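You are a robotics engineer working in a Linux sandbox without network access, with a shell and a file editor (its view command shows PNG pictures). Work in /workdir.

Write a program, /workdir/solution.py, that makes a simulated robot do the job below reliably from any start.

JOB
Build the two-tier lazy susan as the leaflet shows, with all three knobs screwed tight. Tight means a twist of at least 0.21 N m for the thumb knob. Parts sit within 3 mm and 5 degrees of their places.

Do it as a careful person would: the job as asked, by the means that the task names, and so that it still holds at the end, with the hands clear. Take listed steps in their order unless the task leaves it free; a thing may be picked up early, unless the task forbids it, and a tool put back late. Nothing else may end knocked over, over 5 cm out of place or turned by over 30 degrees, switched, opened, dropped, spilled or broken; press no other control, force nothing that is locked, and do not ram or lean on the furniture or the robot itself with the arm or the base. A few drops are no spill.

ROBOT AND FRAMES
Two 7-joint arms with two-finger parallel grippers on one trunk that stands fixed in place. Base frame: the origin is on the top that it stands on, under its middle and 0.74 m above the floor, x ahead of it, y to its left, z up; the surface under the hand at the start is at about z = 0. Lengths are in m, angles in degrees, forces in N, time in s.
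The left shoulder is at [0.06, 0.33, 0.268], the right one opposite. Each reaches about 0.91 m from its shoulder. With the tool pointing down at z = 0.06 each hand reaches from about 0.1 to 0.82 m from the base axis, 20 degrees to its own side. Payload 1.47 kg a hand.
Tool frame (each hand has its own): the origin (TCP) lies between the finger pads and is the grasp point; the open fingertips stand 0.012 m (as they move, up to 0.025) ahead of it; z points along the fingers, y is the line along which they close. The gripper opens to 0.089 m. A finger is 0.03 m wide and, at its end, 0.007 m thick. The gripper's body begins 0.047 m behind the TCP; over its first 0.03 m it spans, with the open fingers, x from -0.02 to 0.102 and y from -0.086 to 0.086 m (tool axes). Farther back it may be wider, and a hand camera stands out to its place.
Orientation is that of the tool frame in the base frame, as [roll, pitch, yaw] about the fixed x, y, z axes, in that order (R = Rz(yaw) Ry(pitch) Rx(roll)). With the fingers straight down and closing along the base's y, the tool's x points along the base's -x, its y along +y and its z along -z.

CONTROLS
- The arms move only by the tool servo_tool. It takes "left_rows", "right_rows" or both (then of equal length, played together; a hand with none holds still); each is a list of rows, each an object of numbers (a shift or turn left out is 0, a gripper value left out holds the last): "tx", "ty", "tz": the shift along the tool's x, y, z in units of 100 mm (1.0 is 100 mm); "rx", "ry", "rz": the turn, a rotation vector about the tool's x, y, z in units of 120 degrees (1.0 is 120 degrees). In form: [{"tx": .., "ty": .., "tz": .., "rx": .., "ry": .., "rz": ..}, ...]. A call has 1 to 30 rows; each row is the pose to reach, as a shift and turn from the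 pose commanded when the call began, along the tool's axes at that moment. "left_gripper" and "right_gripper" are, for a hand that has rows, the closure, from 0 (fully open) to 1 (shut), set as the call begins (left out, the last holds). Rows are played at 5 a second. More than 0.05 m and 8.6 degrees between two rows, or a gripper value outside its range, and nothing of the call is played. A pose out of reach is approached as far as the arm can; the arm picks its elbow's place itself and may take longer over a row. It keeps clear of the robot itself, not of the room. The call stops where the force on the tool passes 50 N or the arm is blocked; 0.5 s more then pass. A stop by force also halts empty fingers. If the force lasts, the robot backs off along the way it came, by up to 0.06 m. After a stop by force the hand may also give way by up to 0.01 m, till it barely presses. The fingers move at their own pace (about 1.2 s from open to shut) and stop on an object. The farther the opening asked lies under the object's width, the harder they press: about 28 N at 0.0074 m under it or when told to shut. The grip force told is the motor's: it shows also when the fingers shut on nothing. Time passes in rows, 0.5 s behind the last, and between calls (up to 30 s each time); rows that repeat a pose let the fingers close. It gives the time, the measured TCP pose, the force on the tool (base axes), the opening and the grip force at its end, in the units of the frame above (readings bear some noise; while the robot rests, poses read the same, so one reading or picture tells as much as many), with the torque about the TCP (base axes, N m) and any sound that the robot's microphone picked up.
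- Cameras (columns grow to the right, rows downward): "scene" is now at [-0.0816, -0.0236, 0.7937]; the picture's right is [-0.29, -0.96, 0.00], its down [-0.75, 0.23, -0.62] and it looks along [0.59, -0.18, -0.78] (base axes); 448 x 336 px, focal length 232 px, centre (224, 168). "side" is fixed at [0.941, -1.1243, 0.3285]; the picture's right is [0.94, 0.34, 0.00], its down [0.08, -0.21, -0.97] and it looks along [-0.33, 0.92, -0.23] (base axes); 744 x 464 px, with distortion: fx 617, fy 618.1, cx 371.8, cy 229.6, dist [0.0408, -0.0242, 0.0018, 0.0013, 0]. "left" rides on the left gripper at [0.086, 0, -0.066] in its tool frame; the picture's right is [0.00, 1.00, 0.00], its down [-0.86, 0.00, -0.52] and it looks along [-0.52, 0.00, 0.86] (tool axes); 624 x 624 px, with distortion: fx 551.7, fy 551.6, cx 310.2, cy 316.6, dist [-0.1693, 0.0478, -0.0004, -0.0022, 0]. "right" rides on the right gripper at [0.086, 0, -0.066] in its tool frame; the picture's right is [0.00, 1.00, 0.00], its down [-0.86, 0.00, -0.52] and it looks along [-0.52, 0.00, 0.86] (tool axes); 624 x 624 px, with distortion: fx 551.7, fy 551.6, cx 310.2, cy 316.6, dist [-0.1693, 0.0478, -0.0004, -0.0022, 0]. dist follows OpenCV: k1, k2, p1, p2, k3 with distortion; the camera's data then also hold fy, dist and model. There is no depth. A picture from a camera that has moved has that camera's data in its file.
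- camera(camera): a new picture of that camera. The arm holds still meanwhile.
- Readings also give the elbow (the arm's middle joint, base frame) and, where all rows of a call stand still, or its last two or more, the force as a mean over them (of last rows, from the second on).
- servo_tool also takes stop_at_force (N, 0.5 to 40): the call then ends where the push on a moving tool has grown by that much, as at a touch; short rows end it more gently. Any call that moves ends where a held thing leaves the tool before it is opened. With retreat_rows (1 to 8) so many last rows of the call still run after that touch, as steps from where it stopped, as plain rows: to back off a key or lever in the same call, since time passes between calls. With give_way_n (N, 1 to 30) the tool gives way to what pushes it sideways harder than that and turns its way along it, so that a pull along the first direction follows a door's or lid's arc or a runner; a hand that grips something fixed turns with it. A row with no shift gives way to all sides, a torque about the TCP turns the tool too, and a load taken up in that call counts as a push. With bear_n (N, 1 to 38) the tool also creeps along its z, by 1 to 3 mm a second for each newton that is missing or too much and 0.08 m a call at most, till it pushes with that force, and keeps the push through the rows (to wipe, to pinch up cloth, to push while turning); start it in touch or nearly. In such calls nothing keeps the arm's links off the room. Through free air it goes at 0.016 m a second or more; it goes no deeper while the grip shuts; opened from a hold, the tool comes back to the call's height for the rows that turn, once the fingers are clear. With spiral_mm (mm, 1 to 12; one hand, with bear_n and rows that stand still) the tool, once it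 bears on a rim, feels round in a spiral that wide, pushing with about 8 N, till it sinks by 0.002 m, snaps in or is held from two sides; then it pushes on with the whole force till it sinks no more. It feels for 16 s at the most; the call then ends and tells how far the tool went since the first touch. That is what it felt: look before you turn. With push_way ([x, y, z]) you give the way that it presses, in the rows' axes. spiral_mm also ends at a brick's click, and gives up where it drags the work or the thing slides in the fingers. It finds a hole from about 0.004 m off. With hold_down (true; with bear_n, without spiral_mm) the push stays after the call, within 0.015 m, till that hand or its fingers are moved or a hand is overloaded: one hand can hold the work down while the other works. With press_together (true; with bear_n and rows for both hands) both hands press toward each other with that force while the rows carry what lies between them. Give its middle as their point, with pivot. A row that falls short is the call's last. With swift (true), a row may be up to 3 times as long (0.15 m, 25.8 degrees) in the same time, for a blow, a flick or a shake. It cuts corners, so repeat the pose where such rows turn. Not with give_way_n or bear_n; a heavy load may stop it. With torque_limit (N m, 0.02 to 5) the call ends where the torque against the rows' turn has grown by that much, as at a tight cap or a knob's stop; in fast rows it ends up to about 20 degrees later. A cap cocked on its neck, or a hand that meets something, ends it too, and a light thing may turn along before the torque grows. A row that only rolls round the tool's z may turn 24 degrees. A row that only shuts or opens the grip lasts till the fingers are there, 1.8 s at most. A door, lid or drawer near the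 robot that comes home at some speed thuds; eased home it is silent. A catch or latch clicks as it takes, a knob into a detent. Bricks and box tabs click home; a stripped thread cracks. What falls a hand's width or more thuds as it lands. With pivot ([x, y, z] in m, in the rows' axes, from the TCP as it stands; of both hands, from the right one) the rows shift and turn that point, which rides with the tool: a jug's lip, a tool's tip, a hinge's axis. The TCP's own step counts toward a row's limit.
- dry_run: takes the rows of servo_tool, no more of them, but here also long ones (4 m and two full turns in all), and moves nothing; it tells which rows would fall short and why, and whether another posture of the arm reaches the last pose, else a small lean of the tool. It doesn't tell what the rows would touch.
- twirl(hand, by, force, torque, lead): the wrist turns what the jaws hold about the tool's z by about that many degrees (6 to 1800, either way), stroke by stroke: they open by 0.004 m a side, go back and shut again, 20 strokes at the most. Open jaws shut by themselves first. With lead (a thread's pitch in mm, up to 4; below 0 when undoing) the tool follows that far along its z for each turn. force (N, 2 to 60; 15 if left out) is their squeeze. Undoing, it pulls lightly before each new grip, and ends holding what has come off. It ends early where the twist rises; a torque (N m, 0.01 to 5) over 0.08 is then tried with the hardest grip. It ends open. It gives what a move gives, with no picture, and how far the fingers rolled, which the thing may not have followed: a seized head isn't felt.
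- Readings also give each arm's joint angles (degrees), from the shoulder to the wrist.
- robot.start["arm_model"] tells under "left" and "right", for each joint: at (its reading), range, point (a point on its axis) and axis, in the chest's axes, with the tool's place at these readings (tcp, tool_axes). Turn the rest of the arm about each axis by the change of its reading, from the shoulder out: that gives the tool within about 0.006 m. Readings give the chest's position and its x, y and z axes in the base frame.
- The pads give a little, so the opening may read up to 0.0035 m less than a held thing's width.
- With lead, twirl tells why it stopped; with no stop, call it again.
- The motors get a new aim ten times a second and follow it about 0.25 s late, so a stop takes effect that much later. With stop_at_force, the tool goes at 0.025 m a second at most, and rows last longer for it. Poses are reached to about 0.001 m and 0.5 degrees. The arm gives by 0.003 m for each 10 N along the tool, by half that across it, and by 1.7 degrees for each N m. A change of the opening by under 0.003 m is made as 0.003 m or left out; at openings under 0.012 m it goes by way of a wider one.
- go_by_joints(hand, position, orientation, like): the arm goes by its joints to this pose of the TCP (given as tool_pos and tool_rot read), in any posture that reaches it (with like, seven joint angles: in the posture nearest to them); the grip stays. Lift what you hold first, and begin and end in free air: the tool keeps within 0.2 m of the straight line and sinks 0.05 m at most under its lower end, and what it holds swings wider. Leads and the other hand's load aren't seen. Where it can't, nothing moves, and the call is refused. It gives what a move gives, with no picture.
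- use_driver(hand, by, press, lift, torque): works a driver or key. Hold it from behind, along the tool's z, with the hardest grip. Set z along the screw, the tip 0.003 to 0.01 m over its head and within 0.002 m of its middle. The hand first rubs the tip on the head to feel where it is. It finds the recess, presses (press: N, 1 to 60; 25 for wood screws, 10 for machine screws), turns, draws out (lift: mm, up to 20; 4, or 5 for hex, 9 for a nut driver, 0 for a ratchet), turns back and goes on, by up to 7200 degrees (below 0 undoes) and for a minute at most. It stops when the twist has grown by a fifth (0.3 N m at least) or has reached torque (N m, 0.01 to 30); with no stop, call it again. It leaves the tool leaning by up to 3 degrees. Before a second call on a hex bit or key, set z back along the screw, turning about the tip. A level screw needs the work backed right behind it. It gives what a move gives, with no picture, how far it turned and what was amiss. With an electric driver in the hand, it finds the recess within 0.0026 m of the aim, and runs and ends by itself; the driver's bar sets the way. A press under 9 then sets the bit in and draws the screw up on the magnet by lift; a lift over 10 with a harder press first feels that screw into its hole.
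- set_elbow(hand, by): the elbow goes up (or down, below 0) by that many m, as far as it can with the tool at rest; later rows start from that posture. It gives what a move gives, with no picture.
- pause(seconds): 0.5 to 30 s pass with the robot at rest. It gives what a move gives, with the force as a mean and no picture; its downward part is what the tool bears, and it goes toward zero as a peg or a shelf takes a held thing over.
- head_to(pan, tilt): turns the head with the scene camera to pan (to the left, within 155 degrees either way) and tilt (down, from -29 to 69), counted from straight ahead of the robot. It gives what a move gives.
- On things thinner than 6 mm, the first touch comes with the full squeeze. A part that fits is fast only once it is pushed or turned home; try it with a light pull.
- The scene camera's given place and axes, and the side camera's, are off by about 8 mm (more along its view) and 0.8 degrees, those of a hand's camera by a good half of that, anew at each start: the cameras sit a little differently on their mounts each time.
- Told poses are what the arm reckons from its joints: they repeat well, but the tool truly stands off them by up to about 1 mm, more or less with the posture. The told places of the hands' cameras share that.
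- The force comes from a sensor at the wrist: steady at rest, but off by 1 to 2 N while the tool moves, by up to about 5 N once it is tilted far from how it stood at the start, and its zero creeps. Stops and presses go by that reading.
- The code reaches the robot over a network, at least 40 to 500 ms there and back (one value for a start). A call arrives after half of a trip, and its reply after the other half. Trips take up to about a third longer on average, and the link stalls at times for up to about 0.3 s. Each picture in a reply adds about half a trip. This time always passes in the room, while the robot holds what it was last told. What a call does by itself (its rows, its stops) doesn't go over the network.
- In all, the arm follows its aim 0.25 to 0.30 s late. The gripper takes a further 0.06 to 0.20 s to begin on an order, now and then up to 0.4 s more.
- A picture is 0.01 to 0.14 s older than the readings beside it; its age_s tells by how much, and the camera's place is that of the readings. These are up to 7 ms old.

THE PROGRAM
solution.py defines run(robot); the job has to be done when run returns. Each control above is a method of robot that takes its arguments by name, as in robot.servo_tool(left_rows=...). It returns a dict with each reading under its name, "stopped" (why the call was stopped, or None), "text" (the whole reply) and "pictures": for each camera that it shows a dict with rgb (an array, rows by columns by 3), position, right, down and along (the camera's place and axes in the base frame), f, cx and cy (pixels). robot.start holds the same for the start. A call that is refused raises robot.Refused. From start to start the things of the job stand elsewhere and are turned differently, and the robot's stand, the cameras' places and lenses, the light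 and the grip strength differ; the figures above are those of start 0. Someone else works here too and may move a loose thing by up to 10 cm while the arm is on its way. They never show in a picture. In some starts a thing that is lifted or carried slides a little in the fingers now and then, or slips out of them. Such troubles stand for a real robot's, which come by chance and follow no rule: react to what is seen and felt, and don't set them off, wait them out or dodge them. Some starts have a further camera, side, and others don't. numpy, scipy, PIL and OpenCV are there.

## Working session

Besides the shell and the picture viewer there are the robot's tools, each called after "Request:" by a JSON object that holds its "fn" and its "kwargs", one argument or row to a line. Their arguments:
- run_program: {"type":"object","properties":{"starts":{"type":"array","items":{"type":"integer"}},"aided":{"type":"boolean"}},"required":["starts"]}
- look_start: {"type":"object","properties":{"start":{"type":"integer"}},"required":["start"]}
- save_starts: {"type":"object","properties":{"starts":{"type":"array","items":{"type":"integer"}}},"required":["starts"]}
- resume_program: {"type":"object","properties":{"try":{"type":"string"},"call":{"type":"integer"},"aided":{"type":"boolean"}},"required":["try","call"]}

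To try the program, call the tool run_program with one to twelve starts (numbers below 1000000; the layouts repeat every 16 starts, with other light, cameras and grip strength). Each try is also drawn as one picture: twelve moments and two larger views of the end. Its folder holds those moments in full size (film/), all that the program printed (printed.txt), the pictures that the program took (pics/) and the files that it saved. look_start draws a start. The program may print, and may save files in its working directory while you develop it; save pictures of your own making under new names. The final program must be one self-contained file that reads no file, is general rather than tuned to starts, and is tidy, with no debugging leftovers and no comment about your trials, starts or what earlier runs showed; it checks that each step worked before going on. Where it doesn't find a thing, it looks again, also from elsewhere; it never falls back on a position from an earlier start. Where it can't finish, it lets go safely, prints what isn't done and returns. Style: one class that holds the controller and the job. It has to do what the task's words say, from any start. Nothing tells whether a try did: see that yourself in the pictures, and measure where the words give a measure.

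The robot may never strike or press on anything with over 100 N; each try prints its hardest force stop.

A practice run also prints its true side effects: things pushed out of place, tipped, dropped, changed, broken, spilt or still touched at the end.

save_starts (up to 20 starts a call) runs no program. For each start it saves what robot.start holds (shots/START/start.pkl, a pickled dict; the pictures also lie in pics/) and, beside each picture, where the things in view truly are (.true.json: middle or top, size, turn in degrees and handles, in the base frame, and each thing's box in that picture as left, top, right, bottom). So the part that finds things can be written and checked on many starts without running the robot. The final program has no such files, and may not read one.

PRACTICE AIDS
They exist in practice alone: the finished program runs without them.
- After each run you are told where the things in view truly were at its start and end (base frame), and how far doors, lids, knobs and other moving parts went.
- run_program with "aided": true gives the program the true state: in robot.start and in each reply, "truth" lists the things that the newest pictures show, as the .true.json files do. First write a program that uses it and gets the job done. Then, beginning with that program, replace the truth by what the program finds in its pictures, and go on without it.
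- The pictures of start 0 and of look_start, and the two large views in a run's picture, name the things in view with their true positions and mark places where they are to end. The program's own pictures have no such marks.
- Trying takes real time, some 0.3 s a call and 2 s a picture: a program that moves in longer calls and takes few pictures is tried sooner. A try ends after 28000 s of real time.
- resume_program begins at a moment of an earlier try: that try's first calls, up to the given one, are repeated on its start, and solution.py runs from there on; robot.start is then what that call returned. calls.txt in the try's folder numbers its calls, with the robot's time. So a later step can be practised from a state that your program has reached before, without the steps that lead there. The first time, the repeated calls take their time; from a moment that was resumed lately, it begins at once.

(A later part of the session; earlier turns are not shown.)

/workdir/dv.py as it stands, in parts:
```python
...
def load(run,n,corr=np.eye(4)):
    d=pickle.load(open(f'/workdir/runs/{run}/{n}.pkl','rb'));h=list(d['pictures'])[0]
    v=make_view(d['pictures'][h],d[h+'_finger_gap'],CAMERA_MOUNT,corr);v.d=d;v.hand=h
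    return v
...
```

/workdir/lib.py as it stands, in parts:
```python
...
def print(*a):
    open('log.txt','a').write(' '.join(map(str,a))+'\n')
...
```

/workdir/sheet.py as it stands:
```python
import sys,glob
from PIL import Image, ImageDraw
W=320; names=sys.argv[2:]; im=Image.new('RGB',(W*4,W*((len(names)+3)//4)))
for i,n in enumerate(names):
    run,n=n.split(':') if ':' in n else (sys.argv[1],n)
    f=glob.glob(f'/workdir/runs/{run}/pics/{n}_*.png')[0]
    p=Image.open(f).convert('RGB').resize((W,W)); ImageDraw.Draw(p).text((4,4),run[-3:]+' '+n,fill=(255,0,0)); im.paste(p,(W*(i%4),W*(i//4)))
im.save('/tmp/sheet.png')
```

Request:
{"fn": "run_program", "kwargs": {
  "starts": [124,136,137,138,139,140,141,142,143,144,145,146]
}}

```text
start 124: the program ran to its end; ended at 1623 s after 774 calls; force stops 0; side effects: none; picture: runs/037_start124/film.png
truly, at the start (base frame, m): lazy susan base middle [0.469, 0.034, 0.021], turned 105.0 degrees; ball ring middle [0.606, 0.219, 0.014], turned 78.0 degrees; lower tier middle [0.437, -0.306, 0.021], turned -175.0 degrees; square post middle [0.589, -0.145, 0.066], turned 87.0 degrees; square post middle [0.591, -0.21, 0.066], turned 87.0 degrees; square post middle [0.588, -0.275, 0.066], turned 87.0 degrees; upper tier middle [0.418, 0.403, 0.017], turned -88.0 degrees; thumb knob middle [0.59, 0.345, 0.024], turned -90.0 degrees; thumb knob middle [0.559, 0.411, 0.024], turned -126.0 degrees; thumb knob middle [0.418, 0.176, 0.024], turned 125.0 degrees; lower tier board middle [0.479, -0.25, 0.011], turned 87.0 degrees; upper tier board middle [0.475, 0.31, 0.005], turned 90.0 degrees; lazy susan leaflet middle [0.188, 0.046, 0.133], turned 97.0 degrees
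truly, at the end (base frame, m): lazy susan base middle [0.469, 0.034, 0.021], turned 105.0 degrees; ball ring middle [0.468, 0.033, 0.017], turned 62.0 degrees; lower tier middle [0.468, 0.034, 0.034], turned -103.0 degrees; square post middle [0.449, 0.097, 0.083], turned 105.0 degrees; square post middle [0.424, -0.015, 0.083], turned 134.0 degrees; square post middle [0.533, 0.019, 0.083], turned 165.0 degrees; upper tier middle [0.469, 0.033, 0.134], turned -103.0 degrees; thumb knob middle [0.449, 0.097, 0.145], turned -138.0 degrees; thumb knob middle [0.424, -0.015, 0.145], turned 155.0 degrees; thumb knob middle [0.533, 0.019, 0.145], turned 20.0 degrees; upper tier board middle [0.475, 0.31, 0.005], turned 90.0 degrees; lower tier board middle [0.479, -0.25, 0.011], turned 87.0 degrees; small yellow t-shirt middle [0.252, 0.611, 0.032], its own corners (two of the hem, then the upper outer ends) [[0.331, 0.615, 0.001], [0.259, 0.607, 0.001], [0.203, 0.709, 0.001], [0.307, 0.534, 0.001]], the middle of its top edge [0.168, 0.634, 0.005], 21% lying open
truly, parts that move: small pizza box left front ear turns from 90 (shut) to 0 (open) degrees: -0 at the start, -0 to -0 on the way, -0 at the end
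Setback: a move was cut short: stopped in row 11 (right hand): the held thing left the tool; the commanded pose is now the measured one
Setback: a move was cut short: stopped in row 12 (right hand): the held thing left the tool; the commanded pose is now the measured one
Setback: a move was cut short: stopped in row 7 (right hand): the held thing left the tool; the commanded pose is now the measured one
Setback: the post isn't where it was
The lazy susan is built.

start 136: the program ran to its end; ended at 1225 s after 557 calls; force stops 0; side effects: none; picture: runs/037_start136/film.png
truly, at the start (base frame, m): lazy susan base middle [0.434, 0.021, 0.021], turned 60.0 degrees; ball ring middle [0.56, 0.225, 0.014], turned 90.0 degrees; lower tier middle [0.338, -0.34, 0.021], turned -45.0 degrees; square post middle [0.576, -0.171, 0.066], turned 88.0 degrees; square post middle [0.579, -0.236, 0.066], turned 88.0 degrees; square post middle [0.577, -0.301, 0.066], turned 88.0 degrees; upper tier middle [0.432, 0.353, 0.017], turned 55.0 degrees; thumb knob middle [0.605, 0.317, 0.024], turned -149.0 degrees; thumb knob middle [0.613, 0.449, 0.024], turned -25.0 degrees; thumb knob middle [0.391, 0.188, 0.024], turned -10.0 degrees; lower tier board middle [0.467, -0.277, 0.011], turned 88.0 degrees; upper tier board middle [0.475, 0.31, 0.005], turned 90.0 degrees; lazy susan leaflet middle [0.205, 0.02, 0.133], turned 90.0 degrees
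truly, at the end (base frame, m): lazy susan base middle [0.434, 0.021, 0.021], turned 60.0 degrees; ball ring middle [0.434, 0.021, 0.017], turned 60.0 degrees; lower tier middle [0.433, 0.021, 0.034], turned -48.0 degrees; square post middle [0.371, 0.041, 0.083], turned 160.0 degrees; square post middle [0.447, -0.044, 0.083], turned 99.0 degrees; square post middle [0.482, 0.065, 0.083], turned 130.0 degrees; upper tier middle [0.434, 0.02, 0.134], turned 72.0 degrees; thumb knob middle [0.482, 0.065, 0.145], turned 160.0 degrees; thumb knob middle [0.447, -0.044, 0.145], turned -109.0 degrees; thumb knob middle [0.371, 0.042, 0.145], turned -47.0 degrees; upper tier board middle [0.475, 0.31, 0.005], turned 90.0 degrees; lower tier board middle [0.467, -0.277, 0.011], turned 88.0 degrees; small yellow t-shirt middle [0.252, 0.611, 0.032], its own corners (two of the hem, then the upper outer ends) [[0.331, 0.615, 0.001], [0.259, 0.607, 0.001], [0.203, 0.709, 0.001], [0.307, 0.534, 0.001]], the middle of its top edge [0.168, 0.634, 0.005], 21% lying open
The lazy susan is built.

start 137: the program ran to its end; ended at 1202 s after 545 calls; force stops 0; side effects: none; picture: runs/037_start137/film.png
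truly, at the start (base frame, m): lazy susan base middle [0.539, -0.042, 0.021], turned -75.0 degrees; ball ring middle [0.627, 0.193, 0.014], turned 101.0 degrees; lower tier middle [0.501, -0.367, 0.021], turned 119.0 degrees; square post middle [0.625, -0.215, 0.066], turned 99.0 degrees; square post middle [0.64, -0.278, 0.066], turned 99.0 degrees; square post middle [0.651, -0.343, 0.066], turned 99.0 degrees; upper tier middle [0.477, 0.294, 0.017], turned 66.0 degrees; thumb knob middle [0.633, 0.316, 0.024], turned -79.0 degrees; thumb knob middle [0.679, 0.38, 0.015], turned 66.0 degrees; thumb knob middle [0.519, 0.144, 0.024], turned -79.0 degrees; lazy susan leaflet middle [0.21, -0.05, 0.133], turned 92.0 degrees; lower tier board middle [0.539, -0.341, 0.011], turned 99.0 degrees; upper tier board middle [0.527, 0.26, 0.005], turned 101.0 degrees
truly, at the end (base frame, m): lazy susan base middle [0.539, -0.042, 0.021], turned -75.0 degrees; ball ring middle [0.538, -0.042, 0.017], turned 71.0 degrees; lower tier middle [0.539, -0.042, 0.034], turned -156.0 degrees; square post middle [0.578, 0.011, 0.084], turned 142.0 degrees; square post middle [0.566, -0.103, 0.083], turned 112.0 degrees; square post middle [0.473, -0.036, 0.083], turned 81.0 degrees; upper tier middle [0.538, -0.043, 0.134], turned -36.0 degrees; thumb knob middle [0.577, 0.011, 0.146], turned -133.0 degrees; thumb knob middle [0.473, -0.036, 0.145], turned -5.0 degrees; thumb knob middle [0.565, -0.103, 0.145], turned -118.0 degrees; lower tier board middle [0.539, -0.341, 0.011], turned 99.0 degrees; small yellow t-shirt middle [0.302, 0.561, 0.032], its own corners (two of the hem, then the upper outer ends) [[0.381, 0.565, 0.001], [0.309, 0.557, 0.001], [0.253, 0.659, 0.001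], [0.357, 0.484, 0.001]], the middle of its top edge [0.218, 0.584, 0.005], 21% lying open; upper tier board middle [0.527, 0.26, 0.005], turned 101.0 degrees
The lazy susan is built.

start 138: the program ran to its end; ended at 1330 s after 585 calls; force stops 0; side effects: none; picture: runs/037_start138/film.png
truly, at the start (base frame, m): lazy susan base middle [0.497, -0.088, 0.021], turned 178.0 degrees; ball ring middle [0.61, 0.075, 0.014], turned 90.0 degrees; lower tier middle [0.42, -0.476, 0.021], turned 75.0 degrees; square post middle [0.649, -0.323, 0.066], turned 86.0 degrees; square post middle [0.65, -0.388, 0.066], turned 86.0 degrees; square post middle [0.646, -0.453, 0.066], turned 86.0 degrees; upper tier middle [0.415, 0.207, 0.017], turned -2.0 degrees; thumb knob middle [0.64, 0.195, 0.024], turned -90.0 degrees; thumb knob middle [0.635, 0.26, 0.024], turned -90.0 degrees; thumb knob middle [0.613, -0.077, 0.015], turned -38.0 degrees; upper tier board middle [0.525, 0.16, 0.005], turned 90.0 degrees; lower tier board middle [0.537, -0.426, 0.011], turned 86.0 degrees; lazy susan leaflet middle [0.254, -0.132, 0.133], turned 91.0 degrees
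truly, at the end (base frame, m): lazy susan base middle [0.497, -0.088, 0.021], turned 178.0 degrees; ball ring middle [0.497, -0.089, 0.017], turned 75.0 degrees; lower tier middle [0.498, -0.088, 0.034], turned 171.0 degrees; square post middle [0.446, -0.046, 0.084], turned 138.0 degrees; square post middle [0.559, -0.065, 0.083], turned 108.0 degrees; square post middle [0.488, -0.154, 0.083], turned 79.0 degrees; upper tier middle [0.499, -0.088, 0.134], turned 50.0 degrees; thumb knob middle [0.559, -0.065, 0.145], turned -133.0 degrees; thumb knob middle [0.447, -0.046, 0.146], turned -154.0 degrees; thumb knob middle [0.488, -0.154, 0.145], turned -40.0 degrees; lower tier board middle [0.537, -0.426, 0.011], turned 86.0 degrees; small yellow t-shirt middle [0.302, 0.461, 0.032], its own corners (two of the hem, then the upper outer ends) [[0.381, 0.465, 0.001], [0.309, 0.457, 0.001], [0.253, 0.559, 0.001], [0.357, 0.384, 0.001]], the middle of its top edge [0.218, 0.484, 0.005], 21% lying open
The lazy susan is built.

start 139: the program ran to its end; ended at 1274 s after 555 calls; force stops 0; side effects: none; picture: runs/037_start139/film.png
truly, at the start (base frame, m): lazy susan base middle [0.565, -0.089, 0.021], turned 94.0 degrees; ball ring middle [0.653, 0.073, 0.014], turned 89.0 degrees; lower tier middle [0.59, -0.439, 0.021], turned 3.0 degrees; square post middle [0.712, -0.288, 0.066], turned 91.0 degrees; square post middle [0.718, -0.353, 0.066], turned 91.0 degrees; square post middle [0.719, -0.418, 0.066], turned 91.0 degrees; upper tier middle [0.472, 0.238, 0.017], turned -103.0 degrees; thumb knob middle [0.685, 0.193, 0.024], turned -91.0 degrees; thumb knob middle [0.633, 0.285, 0.024], turned -74.0 degrees; thumb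 knob middle [0.538, 0.047, 0.024], turned -91.0 degrees; lazy susan leaflet middle [0.261, -0.198, 0.133], turned 101.0 degrees; upper tier board middle [0.569, 0.159, 0.005], turned 89.0 degrees; small yellow t-shirt middle [0.352, 0.461, 0.032], its own corners (two of the hem, then the upper outer ends) [[0.431, 0.465, 0.001], [0.359, 0.457, 0.001], [0.303, 0.559, 0.001], [0.407, 0.384, 0.001]], the middle of its top edge [0.268, 0.484, 0.005], 21% lying open; lower tier board middle [0.608, -0.4, 0.011], turned 91.0 degrees
truly, at the end (base frame, m): lazy susan base middle [0.565, -0.089, 0.021], turned 94.0 degrees; ball ring middle [0.566, -0.089, 0.017], turned 74.0 degrees; lower tier middle [0.565, -0.089, 0.034], turned 87.0 degrees; square post middle [0.595, -0.148, 0.083], turned 115.0 degrees; square post middle [0.601, -0.034, 0.084], turned 144.0 degrees; square post middle [0.499, -0.086, 0.083], turned 84.0 degrees; upper tier middle [0.565, -0.089, 0.134], turned -153.0 degrees; thumb knob middle [0.499, -0.086, 0.145], turned -143.0 degrees; thumb knob middle [0.595, -0.148, 0.145], turned -50.0 degrees; thumb knob middle [0.601, -0.034, 0.146], turned -143.0 degrees; lower tier board middle [0.608, -0.4, 0.011], turned 91.0 degrees; small yellow t-shirt middle [0.352, 0.461, 0.032], its own corners (two of the hem, then the upper outer ends) [[0.431, 0.465, 0.001], [0.359, 0.457, 0.001], [0.303, 0.559, 0.001], [0.407, 0.384, 0.001]], the middle of its top edge [0.268, 0.484, 0.005], 21% lying open
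The lazy susan is built.

start 140: the program ran to its end; ended at 1471 s after 619 calls; force stops 0; side effects: none; picture: runs/037_start140/film.png
truly, at the start (base frame, m): lazy susan base middle [0.469, 0.034, 0.021], turned 105.0 degrees; ball ring middle [0.606, 0.219, 0.014], turned 78.0 degrees; lower tier middle [0.437, -0.306, 0.021], turned -175.0 degrees; square post middle [0.589, -0.145, 0.066], turned 87.0 degrees; square post middle [0.591, -0.21, 0.066], turned 87.0 degrees; square post middle [0.588, -0.275, 0.066], turned 87.0 degrees; upper tier middle [0.418, 0.403, 0.017], turned -88.0 degrees; thumb knob middle [0.59, 0.345, 0.024], turned -90.0 degrees; thumb knob middle [0.559, 0.411, 0.024], turned -126.0 degrees; thumb knob middle [0.418, 0.176, 0.024], turned 125.0 degrees; upper tier board middle [0.475, 0.31, 0.005], turned 90.0 degrees; lower tier board middle [0.479, -0.25, 0.011], turned 87.0 degrees; lazy susan leaflet middle [0.188, 0.046, 0.133], turned 97.0 degrees
truly, at the end (base frame, m): lazy susan base middle [0.469, 0.034, 0.021], turned 105.0 degrees; ball ring middle [0.468, 0.033, 0.017], turned 19.0 degrees; lower tier middle [0.556, 0.146, 0.027], turned -104.0 degrees; square post middle [0.539, 0.212, 0.073], turned 106.0 degrees; square post middle [0.511, 0.102, 0.08], turned 136.0 degrees; square post middle [0.507, -0.166, 0.015], turned 61.0 degrees; upper tier middle [0.418, 0.403, 0.017], turned -88.0 degrees; thumb knob middle [0.59, 0.345, 0.024], turned -90.0 degrees; thumb knob middle [0.559, 0.411, 0.024], turned -126.0 degrees; thumb knob middle [0.391, 0.209, 0.024], turned 139.0 degrees; upper tier board middle [0.475, 0.31, 0.005], turned 90.0 degrees; lower tier board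 middle [0.479, -0.25, 0.011], turned 87.0 degrees; small yellow t-shirt middle [0.252, 0.611, 0.032], its own corners (two of the hem, then the upper outer ends) [[0.331, 0.615, 0.001], [0.259, 0.607, 0.001], [0.203, 0.709, 0.001], [0.307, 0.534, 0.001]], the middle of its top edge [0.168, 0.634, 0.005], 21% lying open
Setback: the base isn't where it was
Setback: a move was cut short: stopped in row 11 (right hand): the held thing left the tool; the commanded pose is now the measured one
Setback: a move was cut short: stopped in row 8 (right hand): the held thing left the tool; the commanded pose is now the measured one
Setback: a move was cut short: stopped in row 8 (right hand): the held thing left the tool; the commanded pose is now the measured one
Setback: a move was cut short: stopped in row 14 (right hand): the held thing left the tool; the commanded pose is now the measured one
Setback: the lower tier isn't where it was
Setback: the lower tier isn't where it was
Setback: the lower tier isn't where it was
Setback: the post isn't where it was
Not done: fit each post; fit each upper tier; fit each knob; tighten knob 1; tighten knob 2; tighten knob 3; check the knobs

start 141: the program ran to its end; ended at 1573 s after 645 calls; force stops 0; side effects: none; picture: runs/037_start141/film.png
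truly, at the start (base frame, m): lazy susan base middle [0.493, -0.019, 0.021], turned -60.0 degrees; ball ring middle [0.61, 0.175, 0.014], turned 90.0 degrees; lower tier middle [0.419, -0.388, 0.021], turned -62.0 degrees; square post middle [0.63, -0.21, 0.066], turned 90.0 degrees; square post middle [0.635, -0.275, 0.066], turned 90.0 degrees; square post middle [0.635, -0.34, 0.066], turned 90.0 degrees; upper tier middle [0.482, 0.303, 0.017], turned 55.0 degrees; thumb knob middle [0.662, 0.292, 0.024], turned -128.0 degrees; thumb knob middle [0.717, 0.391, 0.015], turned -167.0 degrees; thumb knob middle [0.495, 0.148, 0.024], turned -90.0 degrees; lazy susan leaflet middle [0.223, -0.002, 0.133], turned 87.0 degrees; upper tier board middle [0.525, 0.26, 0.005], turned 90.0 degrees
truly, at the end (base frame, m): lazy susan base middle [0.493, -0.019, 0.021], turned -60.0 degrees; ball ring middle [0.493, -0.02, 0.017], turned 60.0 degrees; lower tier middle [0.493, -0.019, 0.034], turned -66.0 degrees; square post middle [0.487, -0.086, 0.083], turned 82.0 degrees; square post middle [0.44, 0.019, 0.084], turned 142.0 degrees; square post middle [0.553, 0.008, 0.083], turned 112.0 degrees; upper tier middle [0.494, -0.019, 0.134], turned 55.0 degrees; thumb knob middle [0.554, 0.008, 0.145], turned 177.0 degrees; thumb knob middle [0.487, -0.086, 0.145], turned -5.0 degrees; thumb knob middle [0.44, 0.019, 0.146], turned 172.0 degrees; lower tier board middle [0.525, -0.32, 0.011], turned 90.0 degrees; small yellow t-shirt middle [0.302, 0.561, 0.032], its own corners (two of the hem, then the upper outer ends) [[0.381, 0.565, 0.001], [0.309, 0.557, 0.001], [0.253, 0.659, 0.001], [0.357, 0.484, 0.001]], the middle of its top edge [0.218, 0.584, 0.005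], 21% lying open; upper tier board middle [0.525, 0.26, 0.005], turned 90.0 degrees
Setback: the knob isn't where it was
The lazy susan is built.

start 142: the program ran to its end; ended at 1169 s after 594 calls; force stops 0; side effects: none; picture: runs/037_start142/film.png
truly, at the start (base frame, m): lazy susan base middle [0.547, -0.056, 0.021], turned -97.0 degrees; ball ring middle [0.66, 0.175, 0.014], turned 90.0 degrees; lower tier middle [0.518, -0.391, 0.021], turned -138.0 degrees; square post middle [0.68, -0.21, 0.066], turned 90.0 degrees; square post middle [0.685, -0.275, 0.066], turned 90.0 degrees; square post middle [0.685, -0.34, 0.066], turned 90.0 degrees; upper tier middle [0.532, 0.303, 0.017], turned 55.0 degrees; thumb knob middle [0.69, 0.295, 0.024], turned -90.0 degrees; thumb knob middle [0.717, 0.358, 0.024], turned -169.0 degrees; thumb knob middle [0.545, 0.148, 0.024], turned -90.0 degrees; lazy susan leaflet middle [0.261, -0.065, 0.133], turned 91.0 degrees; lower tier board middle [0.575, -0.32, 0.011], turned 90.0 degrees; upper tier board middle [0.575, 0.26, 0.005], turned 90.0 degrees
truly, at the end (base frame, m): lazy susan base middle [0.547, -0.056, 0.021], turned -97.0 degrees; ball ring middle [0.546, -0.056, 0.017], turned 60.0 degrees; lower tier middle [0.547, -0.057, 0.034], turned -74.0 degrees; square post middle [0.499, -0.011, 0.083], turned 134.0 degrees; square post middle [0.532, -0.121, 0.083], turned 74.0 degrees; square post middle [0.611, -0.038, 0.083], turned 104.0 degrees; upper tier middle [0.547, -0.057, 0.134], turned 46.0 degrees; thumb knob middle [0.611, -0.038, 0.145], turned -153.0 degrees; thumb knob middle [0.532, -0.121, 0.145], turned 115.0 degrees; thumb knob middle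 [0.499, -0.011, 0.145], turned -157.0 degrees; small yellow t-shirt middle [0.352, 0.561, 0.032], its own corners (two of the hem, then the upper outer ends) [[0.431, 0.565, 0.001], [0.359, 0.557, 0.001], [0.303, 0.659, 0.001], [0.407, 0.484, 0.001]], the middle of its top edge [0.268, 0.584, 0.005], 21% lying open; lower tier board middle [0.575, -0.32, 0.011], turned 90.0 degrees; upper tier board middle [0.575, 0.26, 0.005], turned 90.0 degrees
The lazy susan is built.

start 143: the program ran to its end; ended at 1131 s after 572 calls; force stops 0; side effects: none; picture: runs/037_start143/film.png
truly, at the start (base frame, m): lazy susan base middle [0.557, -0.03, 0.021], turned -56.0 degrees; ball ring middle [0.61, 0.175, 0.014], turned 90.0 degrees; lower tier middle [0.479, -0.388, 0.021], turned 26.0 degrees; square post middle [0.642, -0.214, 0.066], turned 90.0 degrees; square post middle [0.647, -0.279, 0.066], turned 90.0 degrees; square post middle [0.647, -0.344, 0.066], turned 90.0 degrees; upper tier middle [0.482, 0.303, 0.017], turned 55.0 degrees; thumb knob middle [0.64, 0.295, 0.024], turned -90.0 degrees; thumb knob middle [0.648, 0.377, 0.024], turned -163.0 degrees; thumb knob middle [0.473, 0.124, 0.024], turned 34.0 degrees; upper tier board middle [0.525, 0.26, 0.005], turned 90.0 degrees; lazy susan leaflet middle [0.202, -0.038, 0.133], turned 90.0 degrees
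truly, at the end (base frame, m): lazy susan base middle [0.557, -0.03, 0.021], turned -56.0 degrees; ball ring middle [0.557, -0.029, 0.017], turned 60.0 degrees; lower tier middle [0.557, -0.03, 0.034], turned 121.0 degrees; square post middle [0.556, 0.036, 0.084], turned 88.0 degrees; square post middle [0.614, -0.063, 0.083], turned 149.0 degrees; square post middle [0.5, -0.065, 0.083], turned 119.0 degrees; upper tier middle [0.557, -0.031, 0.134], turned 0.0 degrees; thumb knob middle [0.556, 0.035, 0.145], turned -141.0 degrees; thumb knob middle [0.614, -0.063, 0.145], turned 148.0 degrees; thumb knob middle [0.5, -0.065, 0.145], turned -71.0 degrees; lower tier board middle [0.537, -0.324, 0.011], turned 90.0 degrees; small yellow t-shirt middle [0.302, 0.561, 0.032], its own corners (two of the hem, then the upper outer ends) [[0.381, 0.565, 0.001], [0.309, 0.557, 0.001], [0.253, 0.659, 0.001], [0.357, 0.484, 0.001]], the middle of its top edge [0.218, 0.584, 0.005], 21% lying open; upper tier board middle [0.525, 0.26, 0.005], turned 90.0 degrees
The lazy susan is built.

start 144: the program ran to its end; ended at 1125 s after 530 calls; force stops 0; side effects: none; picture: runs/037_start144/film.png
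truly, at the start (base frame, m): lazy susan base middle [0.538, -0.164, 0.021], turned 109.0 degrees; ball ring middle [0.66, 0.025, 0.014], turned 90.0 degrees; lower tier middle [0.464, -0.532, 0.021], turned -66.0 degrees; square post middle [0.683, -0.347, 0.066], turned 91.0 degrees; square post middle [0.688, -0.412, 0.066], turned 91.0 degrees; square post middle [0.689, -0.477, 0.066], turned 91.0 degrees; upper tier middle [0.484, 0.203, 0.017], turned -91.0 degrees; thumb knob middle [0.66, 0.177, 0.024], turned 6.0 degrees; thumb knob middle [0.717, 0.217, 0.024], turned -18.0 degrees; thumb knob middle [0.488, 0.007, 0.024], turned 93.0 degrees; upper tier board middle [0.575, 0.11, 0.005], turned 90.0 degrees; lazy susan leaflet middle [0.256, -0.152, 0.133], turned 83.0 degrees; small yellow t-shirt middle [0.352, 0.411, 0.032], its own corners (two of the hem, then the upper outer ends) [[0.431, 0.415, 0.001], [0.359, 0.407, 0.001], [0.303, 0.509, 0.001], [0.407, 0.334, 0.001]], the middle of its top edge [0.268, 0.434, 0.005], 21% lying open
truly, at the end (base frame, m): lazy susan base middle [0.538, -0.164, 0.021], turned 109.0 degrees; ball ring middle [0.538, -0.165, 0.017], turned 46.0 degrees; lower tier middle [0.538, -0.164, 0.034], turned -50.0 degrees; square post middle [0.55, -0.229, 0.083], turned 97.0 degrees; square post middle [0.589, -0.122, 0.083], turned 128.0 degrees; square post middle [0.476, -0.142, 0.083], turned 68.0 degrees; upper tier middle [0.539, -0.164, 0.134], turned -169.0 degrees; thumb knob middle [0.476, -0.142, 0.145], turned -47.0 degrees; thumb knob middle [0.589, -0.122, 0.145], turned -73.0 degrees; thumb knob middle [0.55, -0.229, 0.145], turned -24.0 degrees; lower tier board middle [0.579, -0.458, 0.011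], turned 91.0 degrees; small yellow t-shirt middle [0.352, 0.411, 0.032], its own corners (two of the hem, then the upper outer ends) [[0.431, 0.415, 0.001], [0.359, 0.407, 0.001], [0.303, 0.509, 0.001], [0.407, 0.334, 0.001]], the middle of its top edge [0.268, 0.434, 0.005], 21% lying open
The lazy susan is built.

start 145: the program ran to its end; ended at 1061 s after 525 calls; force stops 0; side effects: none; picture: runs/037_start145/film.png
truly, at the start (base frame, m): lazy susan base middle [0.521, 0.246, 0.021], turned -25.0 degrees; ball ring middle [0.66, 0.425, 0.014], turned 90.0 degrees; lower tier middle [0.546, 0.012, 0.021], turned 169.0 degrees; square post middle [0.677, 0.031, 0.066], turned 89.0 degrees; square post middle [0.681, -0.034, 0.066], turned 89.0 degrees; square post middle [0.68, -0.099, 0.066], turned 89.0 degrees; upper tier middle [0.473, 0.552, 0.017], turned -91.0 degrees; thumb knob middle [0.703, 0.527, 0.024], turned -18.0 degrees; thumb knob middle [0.612, 0.65, 0.024], turned -14.0 degrees; thumb knob middle [0.689, 0.328, 0.015], turned -23.0 degrees; lazy susan leaflet middle [0.264, 0.109, 0.133], turned 100.0 degrees; lower tier board middle [0.571, -0.078, 0.011], turned 89.0 degrees; upper tier board middle [0.575, 0.51, 0.005], turned 90.0 degrees; small yellow t-shirt middle [0.352, 0.811, 0.032], its own corners (two of the hem, then the upper outer ends) [[0.431, 0.815, 0.001], [0.359, 0.807, 0.001], [0.303, 0.909, 0.001], [0.407, 0.734, 0.001]], the middle of its top edge [0.268, 0.834, 0.005], 21% lying open
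truly, at the end (base frame, m): lazy susan base middle [0.521, 0.246, 0.021], turned -25.0 degrees; ball ring middle [0.522, 0.245, 0.017], turned 74.0 degrees; lower tier middle [0.521, 0.246, 0.034], turned 106.0 degrees; square post middle [0.537, 0.31, 0.083], turned 73.0 degrees; square post middle [0.569, 0.2, 0.083], turned 134.0 degrees; square post middle [0.458, 0.228, 0.083], turned 103.0 degrees; upper tier middle [0.521, 0.245, 0.134], turned -134.0 degrees; thumb knob middle [0.537, 0.31, 0.145], turned -53.0 degrees; thumb knob middle [0.457, 0.227, 0.145], turned -141.0 degrees; thumb knob middle [0.569, 0.2, 0.145], turned -55.0 degrees; upper tier board middle [0.575, 0.51, 0.005], turned 90.0 degrees
The lazy susan is built.

start 146: the program ran to its end; ended at 1320 s after 584 calls; force stops 0; side effects: none; picture: runs/037_start146/film.png
truly, at the start (base frame, m): lazy susan base middle [0.53, -0.067, 0.021], turned -8.0 degrees; ball ring middle [0.67, 0.141, 0.014], turned 96.0 degrees; lower tier middle [0.547, -0.409, 0.021], turned 175.0 degrees; square post middle [0.715, -0.236, 0.066], turned 89.0 degrees; square post middle [0.719, -0.301, 0.066], turned 89.0 degrees; square post middle [0.717, -0.366, 0.066], turned 89.0 degrees; upper tier middle [0.529, 0.255, 0.017], turned 61.0 degrees; thumb knob middle [0.687, 0.263, 0.024], turned -84.0 degrees; thumb knob middle [0.694, 0.361, 0.024], turned 12.0 degrees; thumb knob middle [0.558, 0.077, 0.024], turned 164.0 degrees; lazy susan leaflet middle [0.29, -0.193, 0.133], turned 82.0 degrees; small yellow t-shirt middle [0.352, 0.511, 0.032], its own corners (two of the hem, then the upper outer ends) [[0.431, 0.515, 0.001], [0.359, 0.507, 0.001], [0.303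, 0.609, 0.001], [0.407, 0.434, 0.001]], the middle of its top edge [0.268, 0.534, 0.005], 21% lying open; lower tier board middle [0.607, -0.344, 0.011], turned 89.0 degrees
truly, at the end (base frame, m): lazy susan base middle [0.53, -0.067, 0.021], turned -8.0 degrees; ball ring middle [0.53, -0.067, 0.017], turned 81.0 degrees; lower tier middle [0.53, -0.067, 0.034], turned -90.0 degrees; square post middle [0.497, -0.124, 0.083], turned 147.0 degrees; square post middle [0.596, -0.067, 0.083], turned 88.0 degrees; square post middle [0.498, -0.01, 0.083], turned 118.0 degrees; upper tier middle [0.53, -0.068, 0.134], turned 30.0 degrees; thumb knob middle [0.498, -0.01, 0.145], turned -143.0 degrees; thumb knob middle [0.497, -0.124, 0.145], turned -56.0 degrees; thumb knob middle [0.596, -0.067, 0.145], turned 69.0 degrees; small yellow t-shirt middle [0.352, 0.511, 0.032], its own corners (two of the hem, then the upper outer ends) [[0.431, 0.515, 0.001], [0.359, 0.507, 0.001], [0.303, 0.609, 0.001], [0.407, 0.434, 0.001]], the middle of its top edge [0.268, 0.534, 0.005], 21% lying open; lower tier board middle [0.607, -0.344, 0.011], turned 89.0 degrees; upper tier board middle [0.577, 0.217, 0.005], turned 96.0 degrees
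The lazy susan is built.
```

```bash
cd /workdir && cmp solution.py solution_037.py && cp p1.py p1_037.py && cp p2.py p2_037.py; cat > idx.py <<'E'
import json,glob,os,sys
run=sys.argv[1]
fs=sorted(f for f in glob.glob(f'/workdir/runs/{run}/pics/*.json') if '000_' not in f and 'true' not in f)
cams=[l.split() for l in open(f'/workdir/runs/{run}/calls.txt') if 'camera' in l]
out=[];prev=False
for f,c in list(zip(fs,cams))[36:]:
    high=json.load(open(f))['position'][2]>.42
    if not (high and prev): out.append('%s/%s%s%s'%(c[0],os.path.basename(f)[:3],os.path.basename(f)[4],'^' if high else ''))
    prev=high
print(' '.join(out))
E
python idx.py 037_start140
```

```text
111/134r^ 116/141r 118/143r 123/149l 125/151l 132/159l 134/161l 140/168l 143/171l 145/173l 153/182l 155/184l 160/190l 162/192l 168/198l 178/210r 180/212r 183/215r 185/217r 191/224r 194/227r 196/229r 204/238r 206/240r 209/243r 211/245r 213/247r 219/254r 226/261r^ 250/287l 252/289l 257/294r 259/297r 262/300r 264/302r 270/308r 273/311r 275/313r 283/322r 285/324r 288/327r 290/330r 296/336r 299/339r 301/341r 309/350r 311/352r 314/355r 316/357r 322/363r 330/372r 332/374r 338/380r 344/387r^ 368/412l 370/414l 375/419r 377/421r 383/427r 391/436r 393/438r 396/441r 398/443r 404/449r 411/457r^ 435/482l 437/484l 442/489r 444/491r 450/497r 457/505r^ 481/530l 483/532l 490/539l 492/541l 498/547l 501/550l 510/560l^ 536/587l 538/589l 545/596l^ 571/623l 573/625l 580/632l^ 606/659l 608/661l 615/668l
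```

View /workdir/runs/037_start140/film.png

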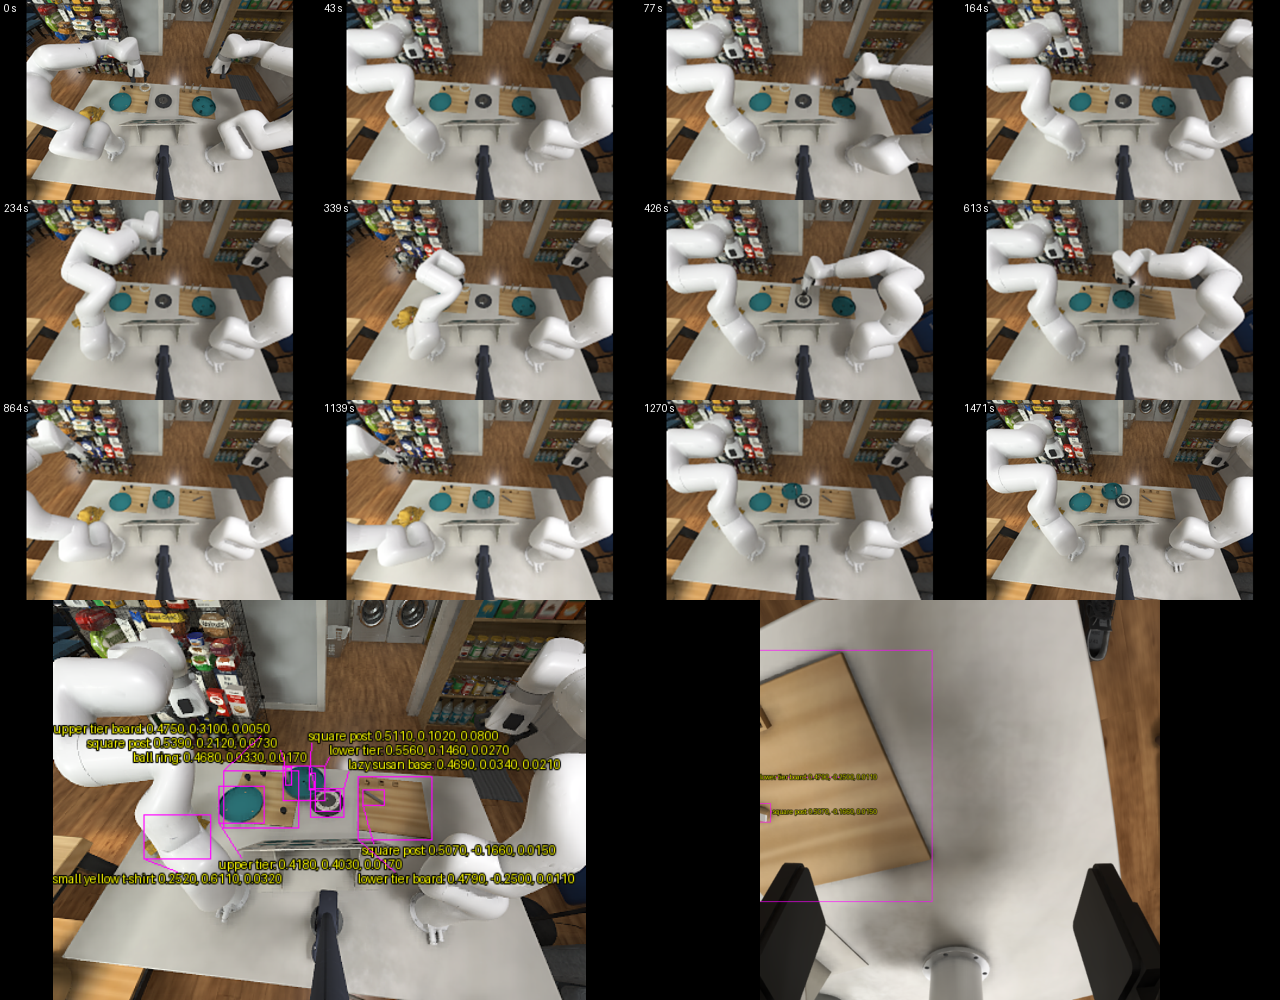

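```bash
cd /workdir && python sheet.py 037_start140 449 497 505 530 532 539 541 547 550 560 587 && cat runs/037_start140/printed.txt | tail -30 && wc -l p1.py p2.py
```

```text
Setback: the base isn't where it was
Setback: a move was cut short: stopped in row 11 (right hand): the held thing left the tool; the commanded pose is now the measured one
Setback: a move was cut short: stopped in row 8 (right hand): the held thing left the tool; the commanded pose is now the measured one
Setback: a move was cut short: stopped in row 8 (right hand): the held thing left the tool; the commanded pose is now the measured one
Setback: a move was cut short: stopped in row 14 (right hand): the held thing left the tool; the commanded pose is now the measured one
Setback: the lower tier isn't where it was
Setback: the lower tier isn't where it was
Setback: the lower tier isn't where it was
Setback: the post isn't where it was
Not done: fit each post; fit each upper tier; fit each knob; tighten knob 1; tighten knob 2; tighten knob 3; check the knobs
  620 p1.py
 1165 p2.py
 1785 total
```

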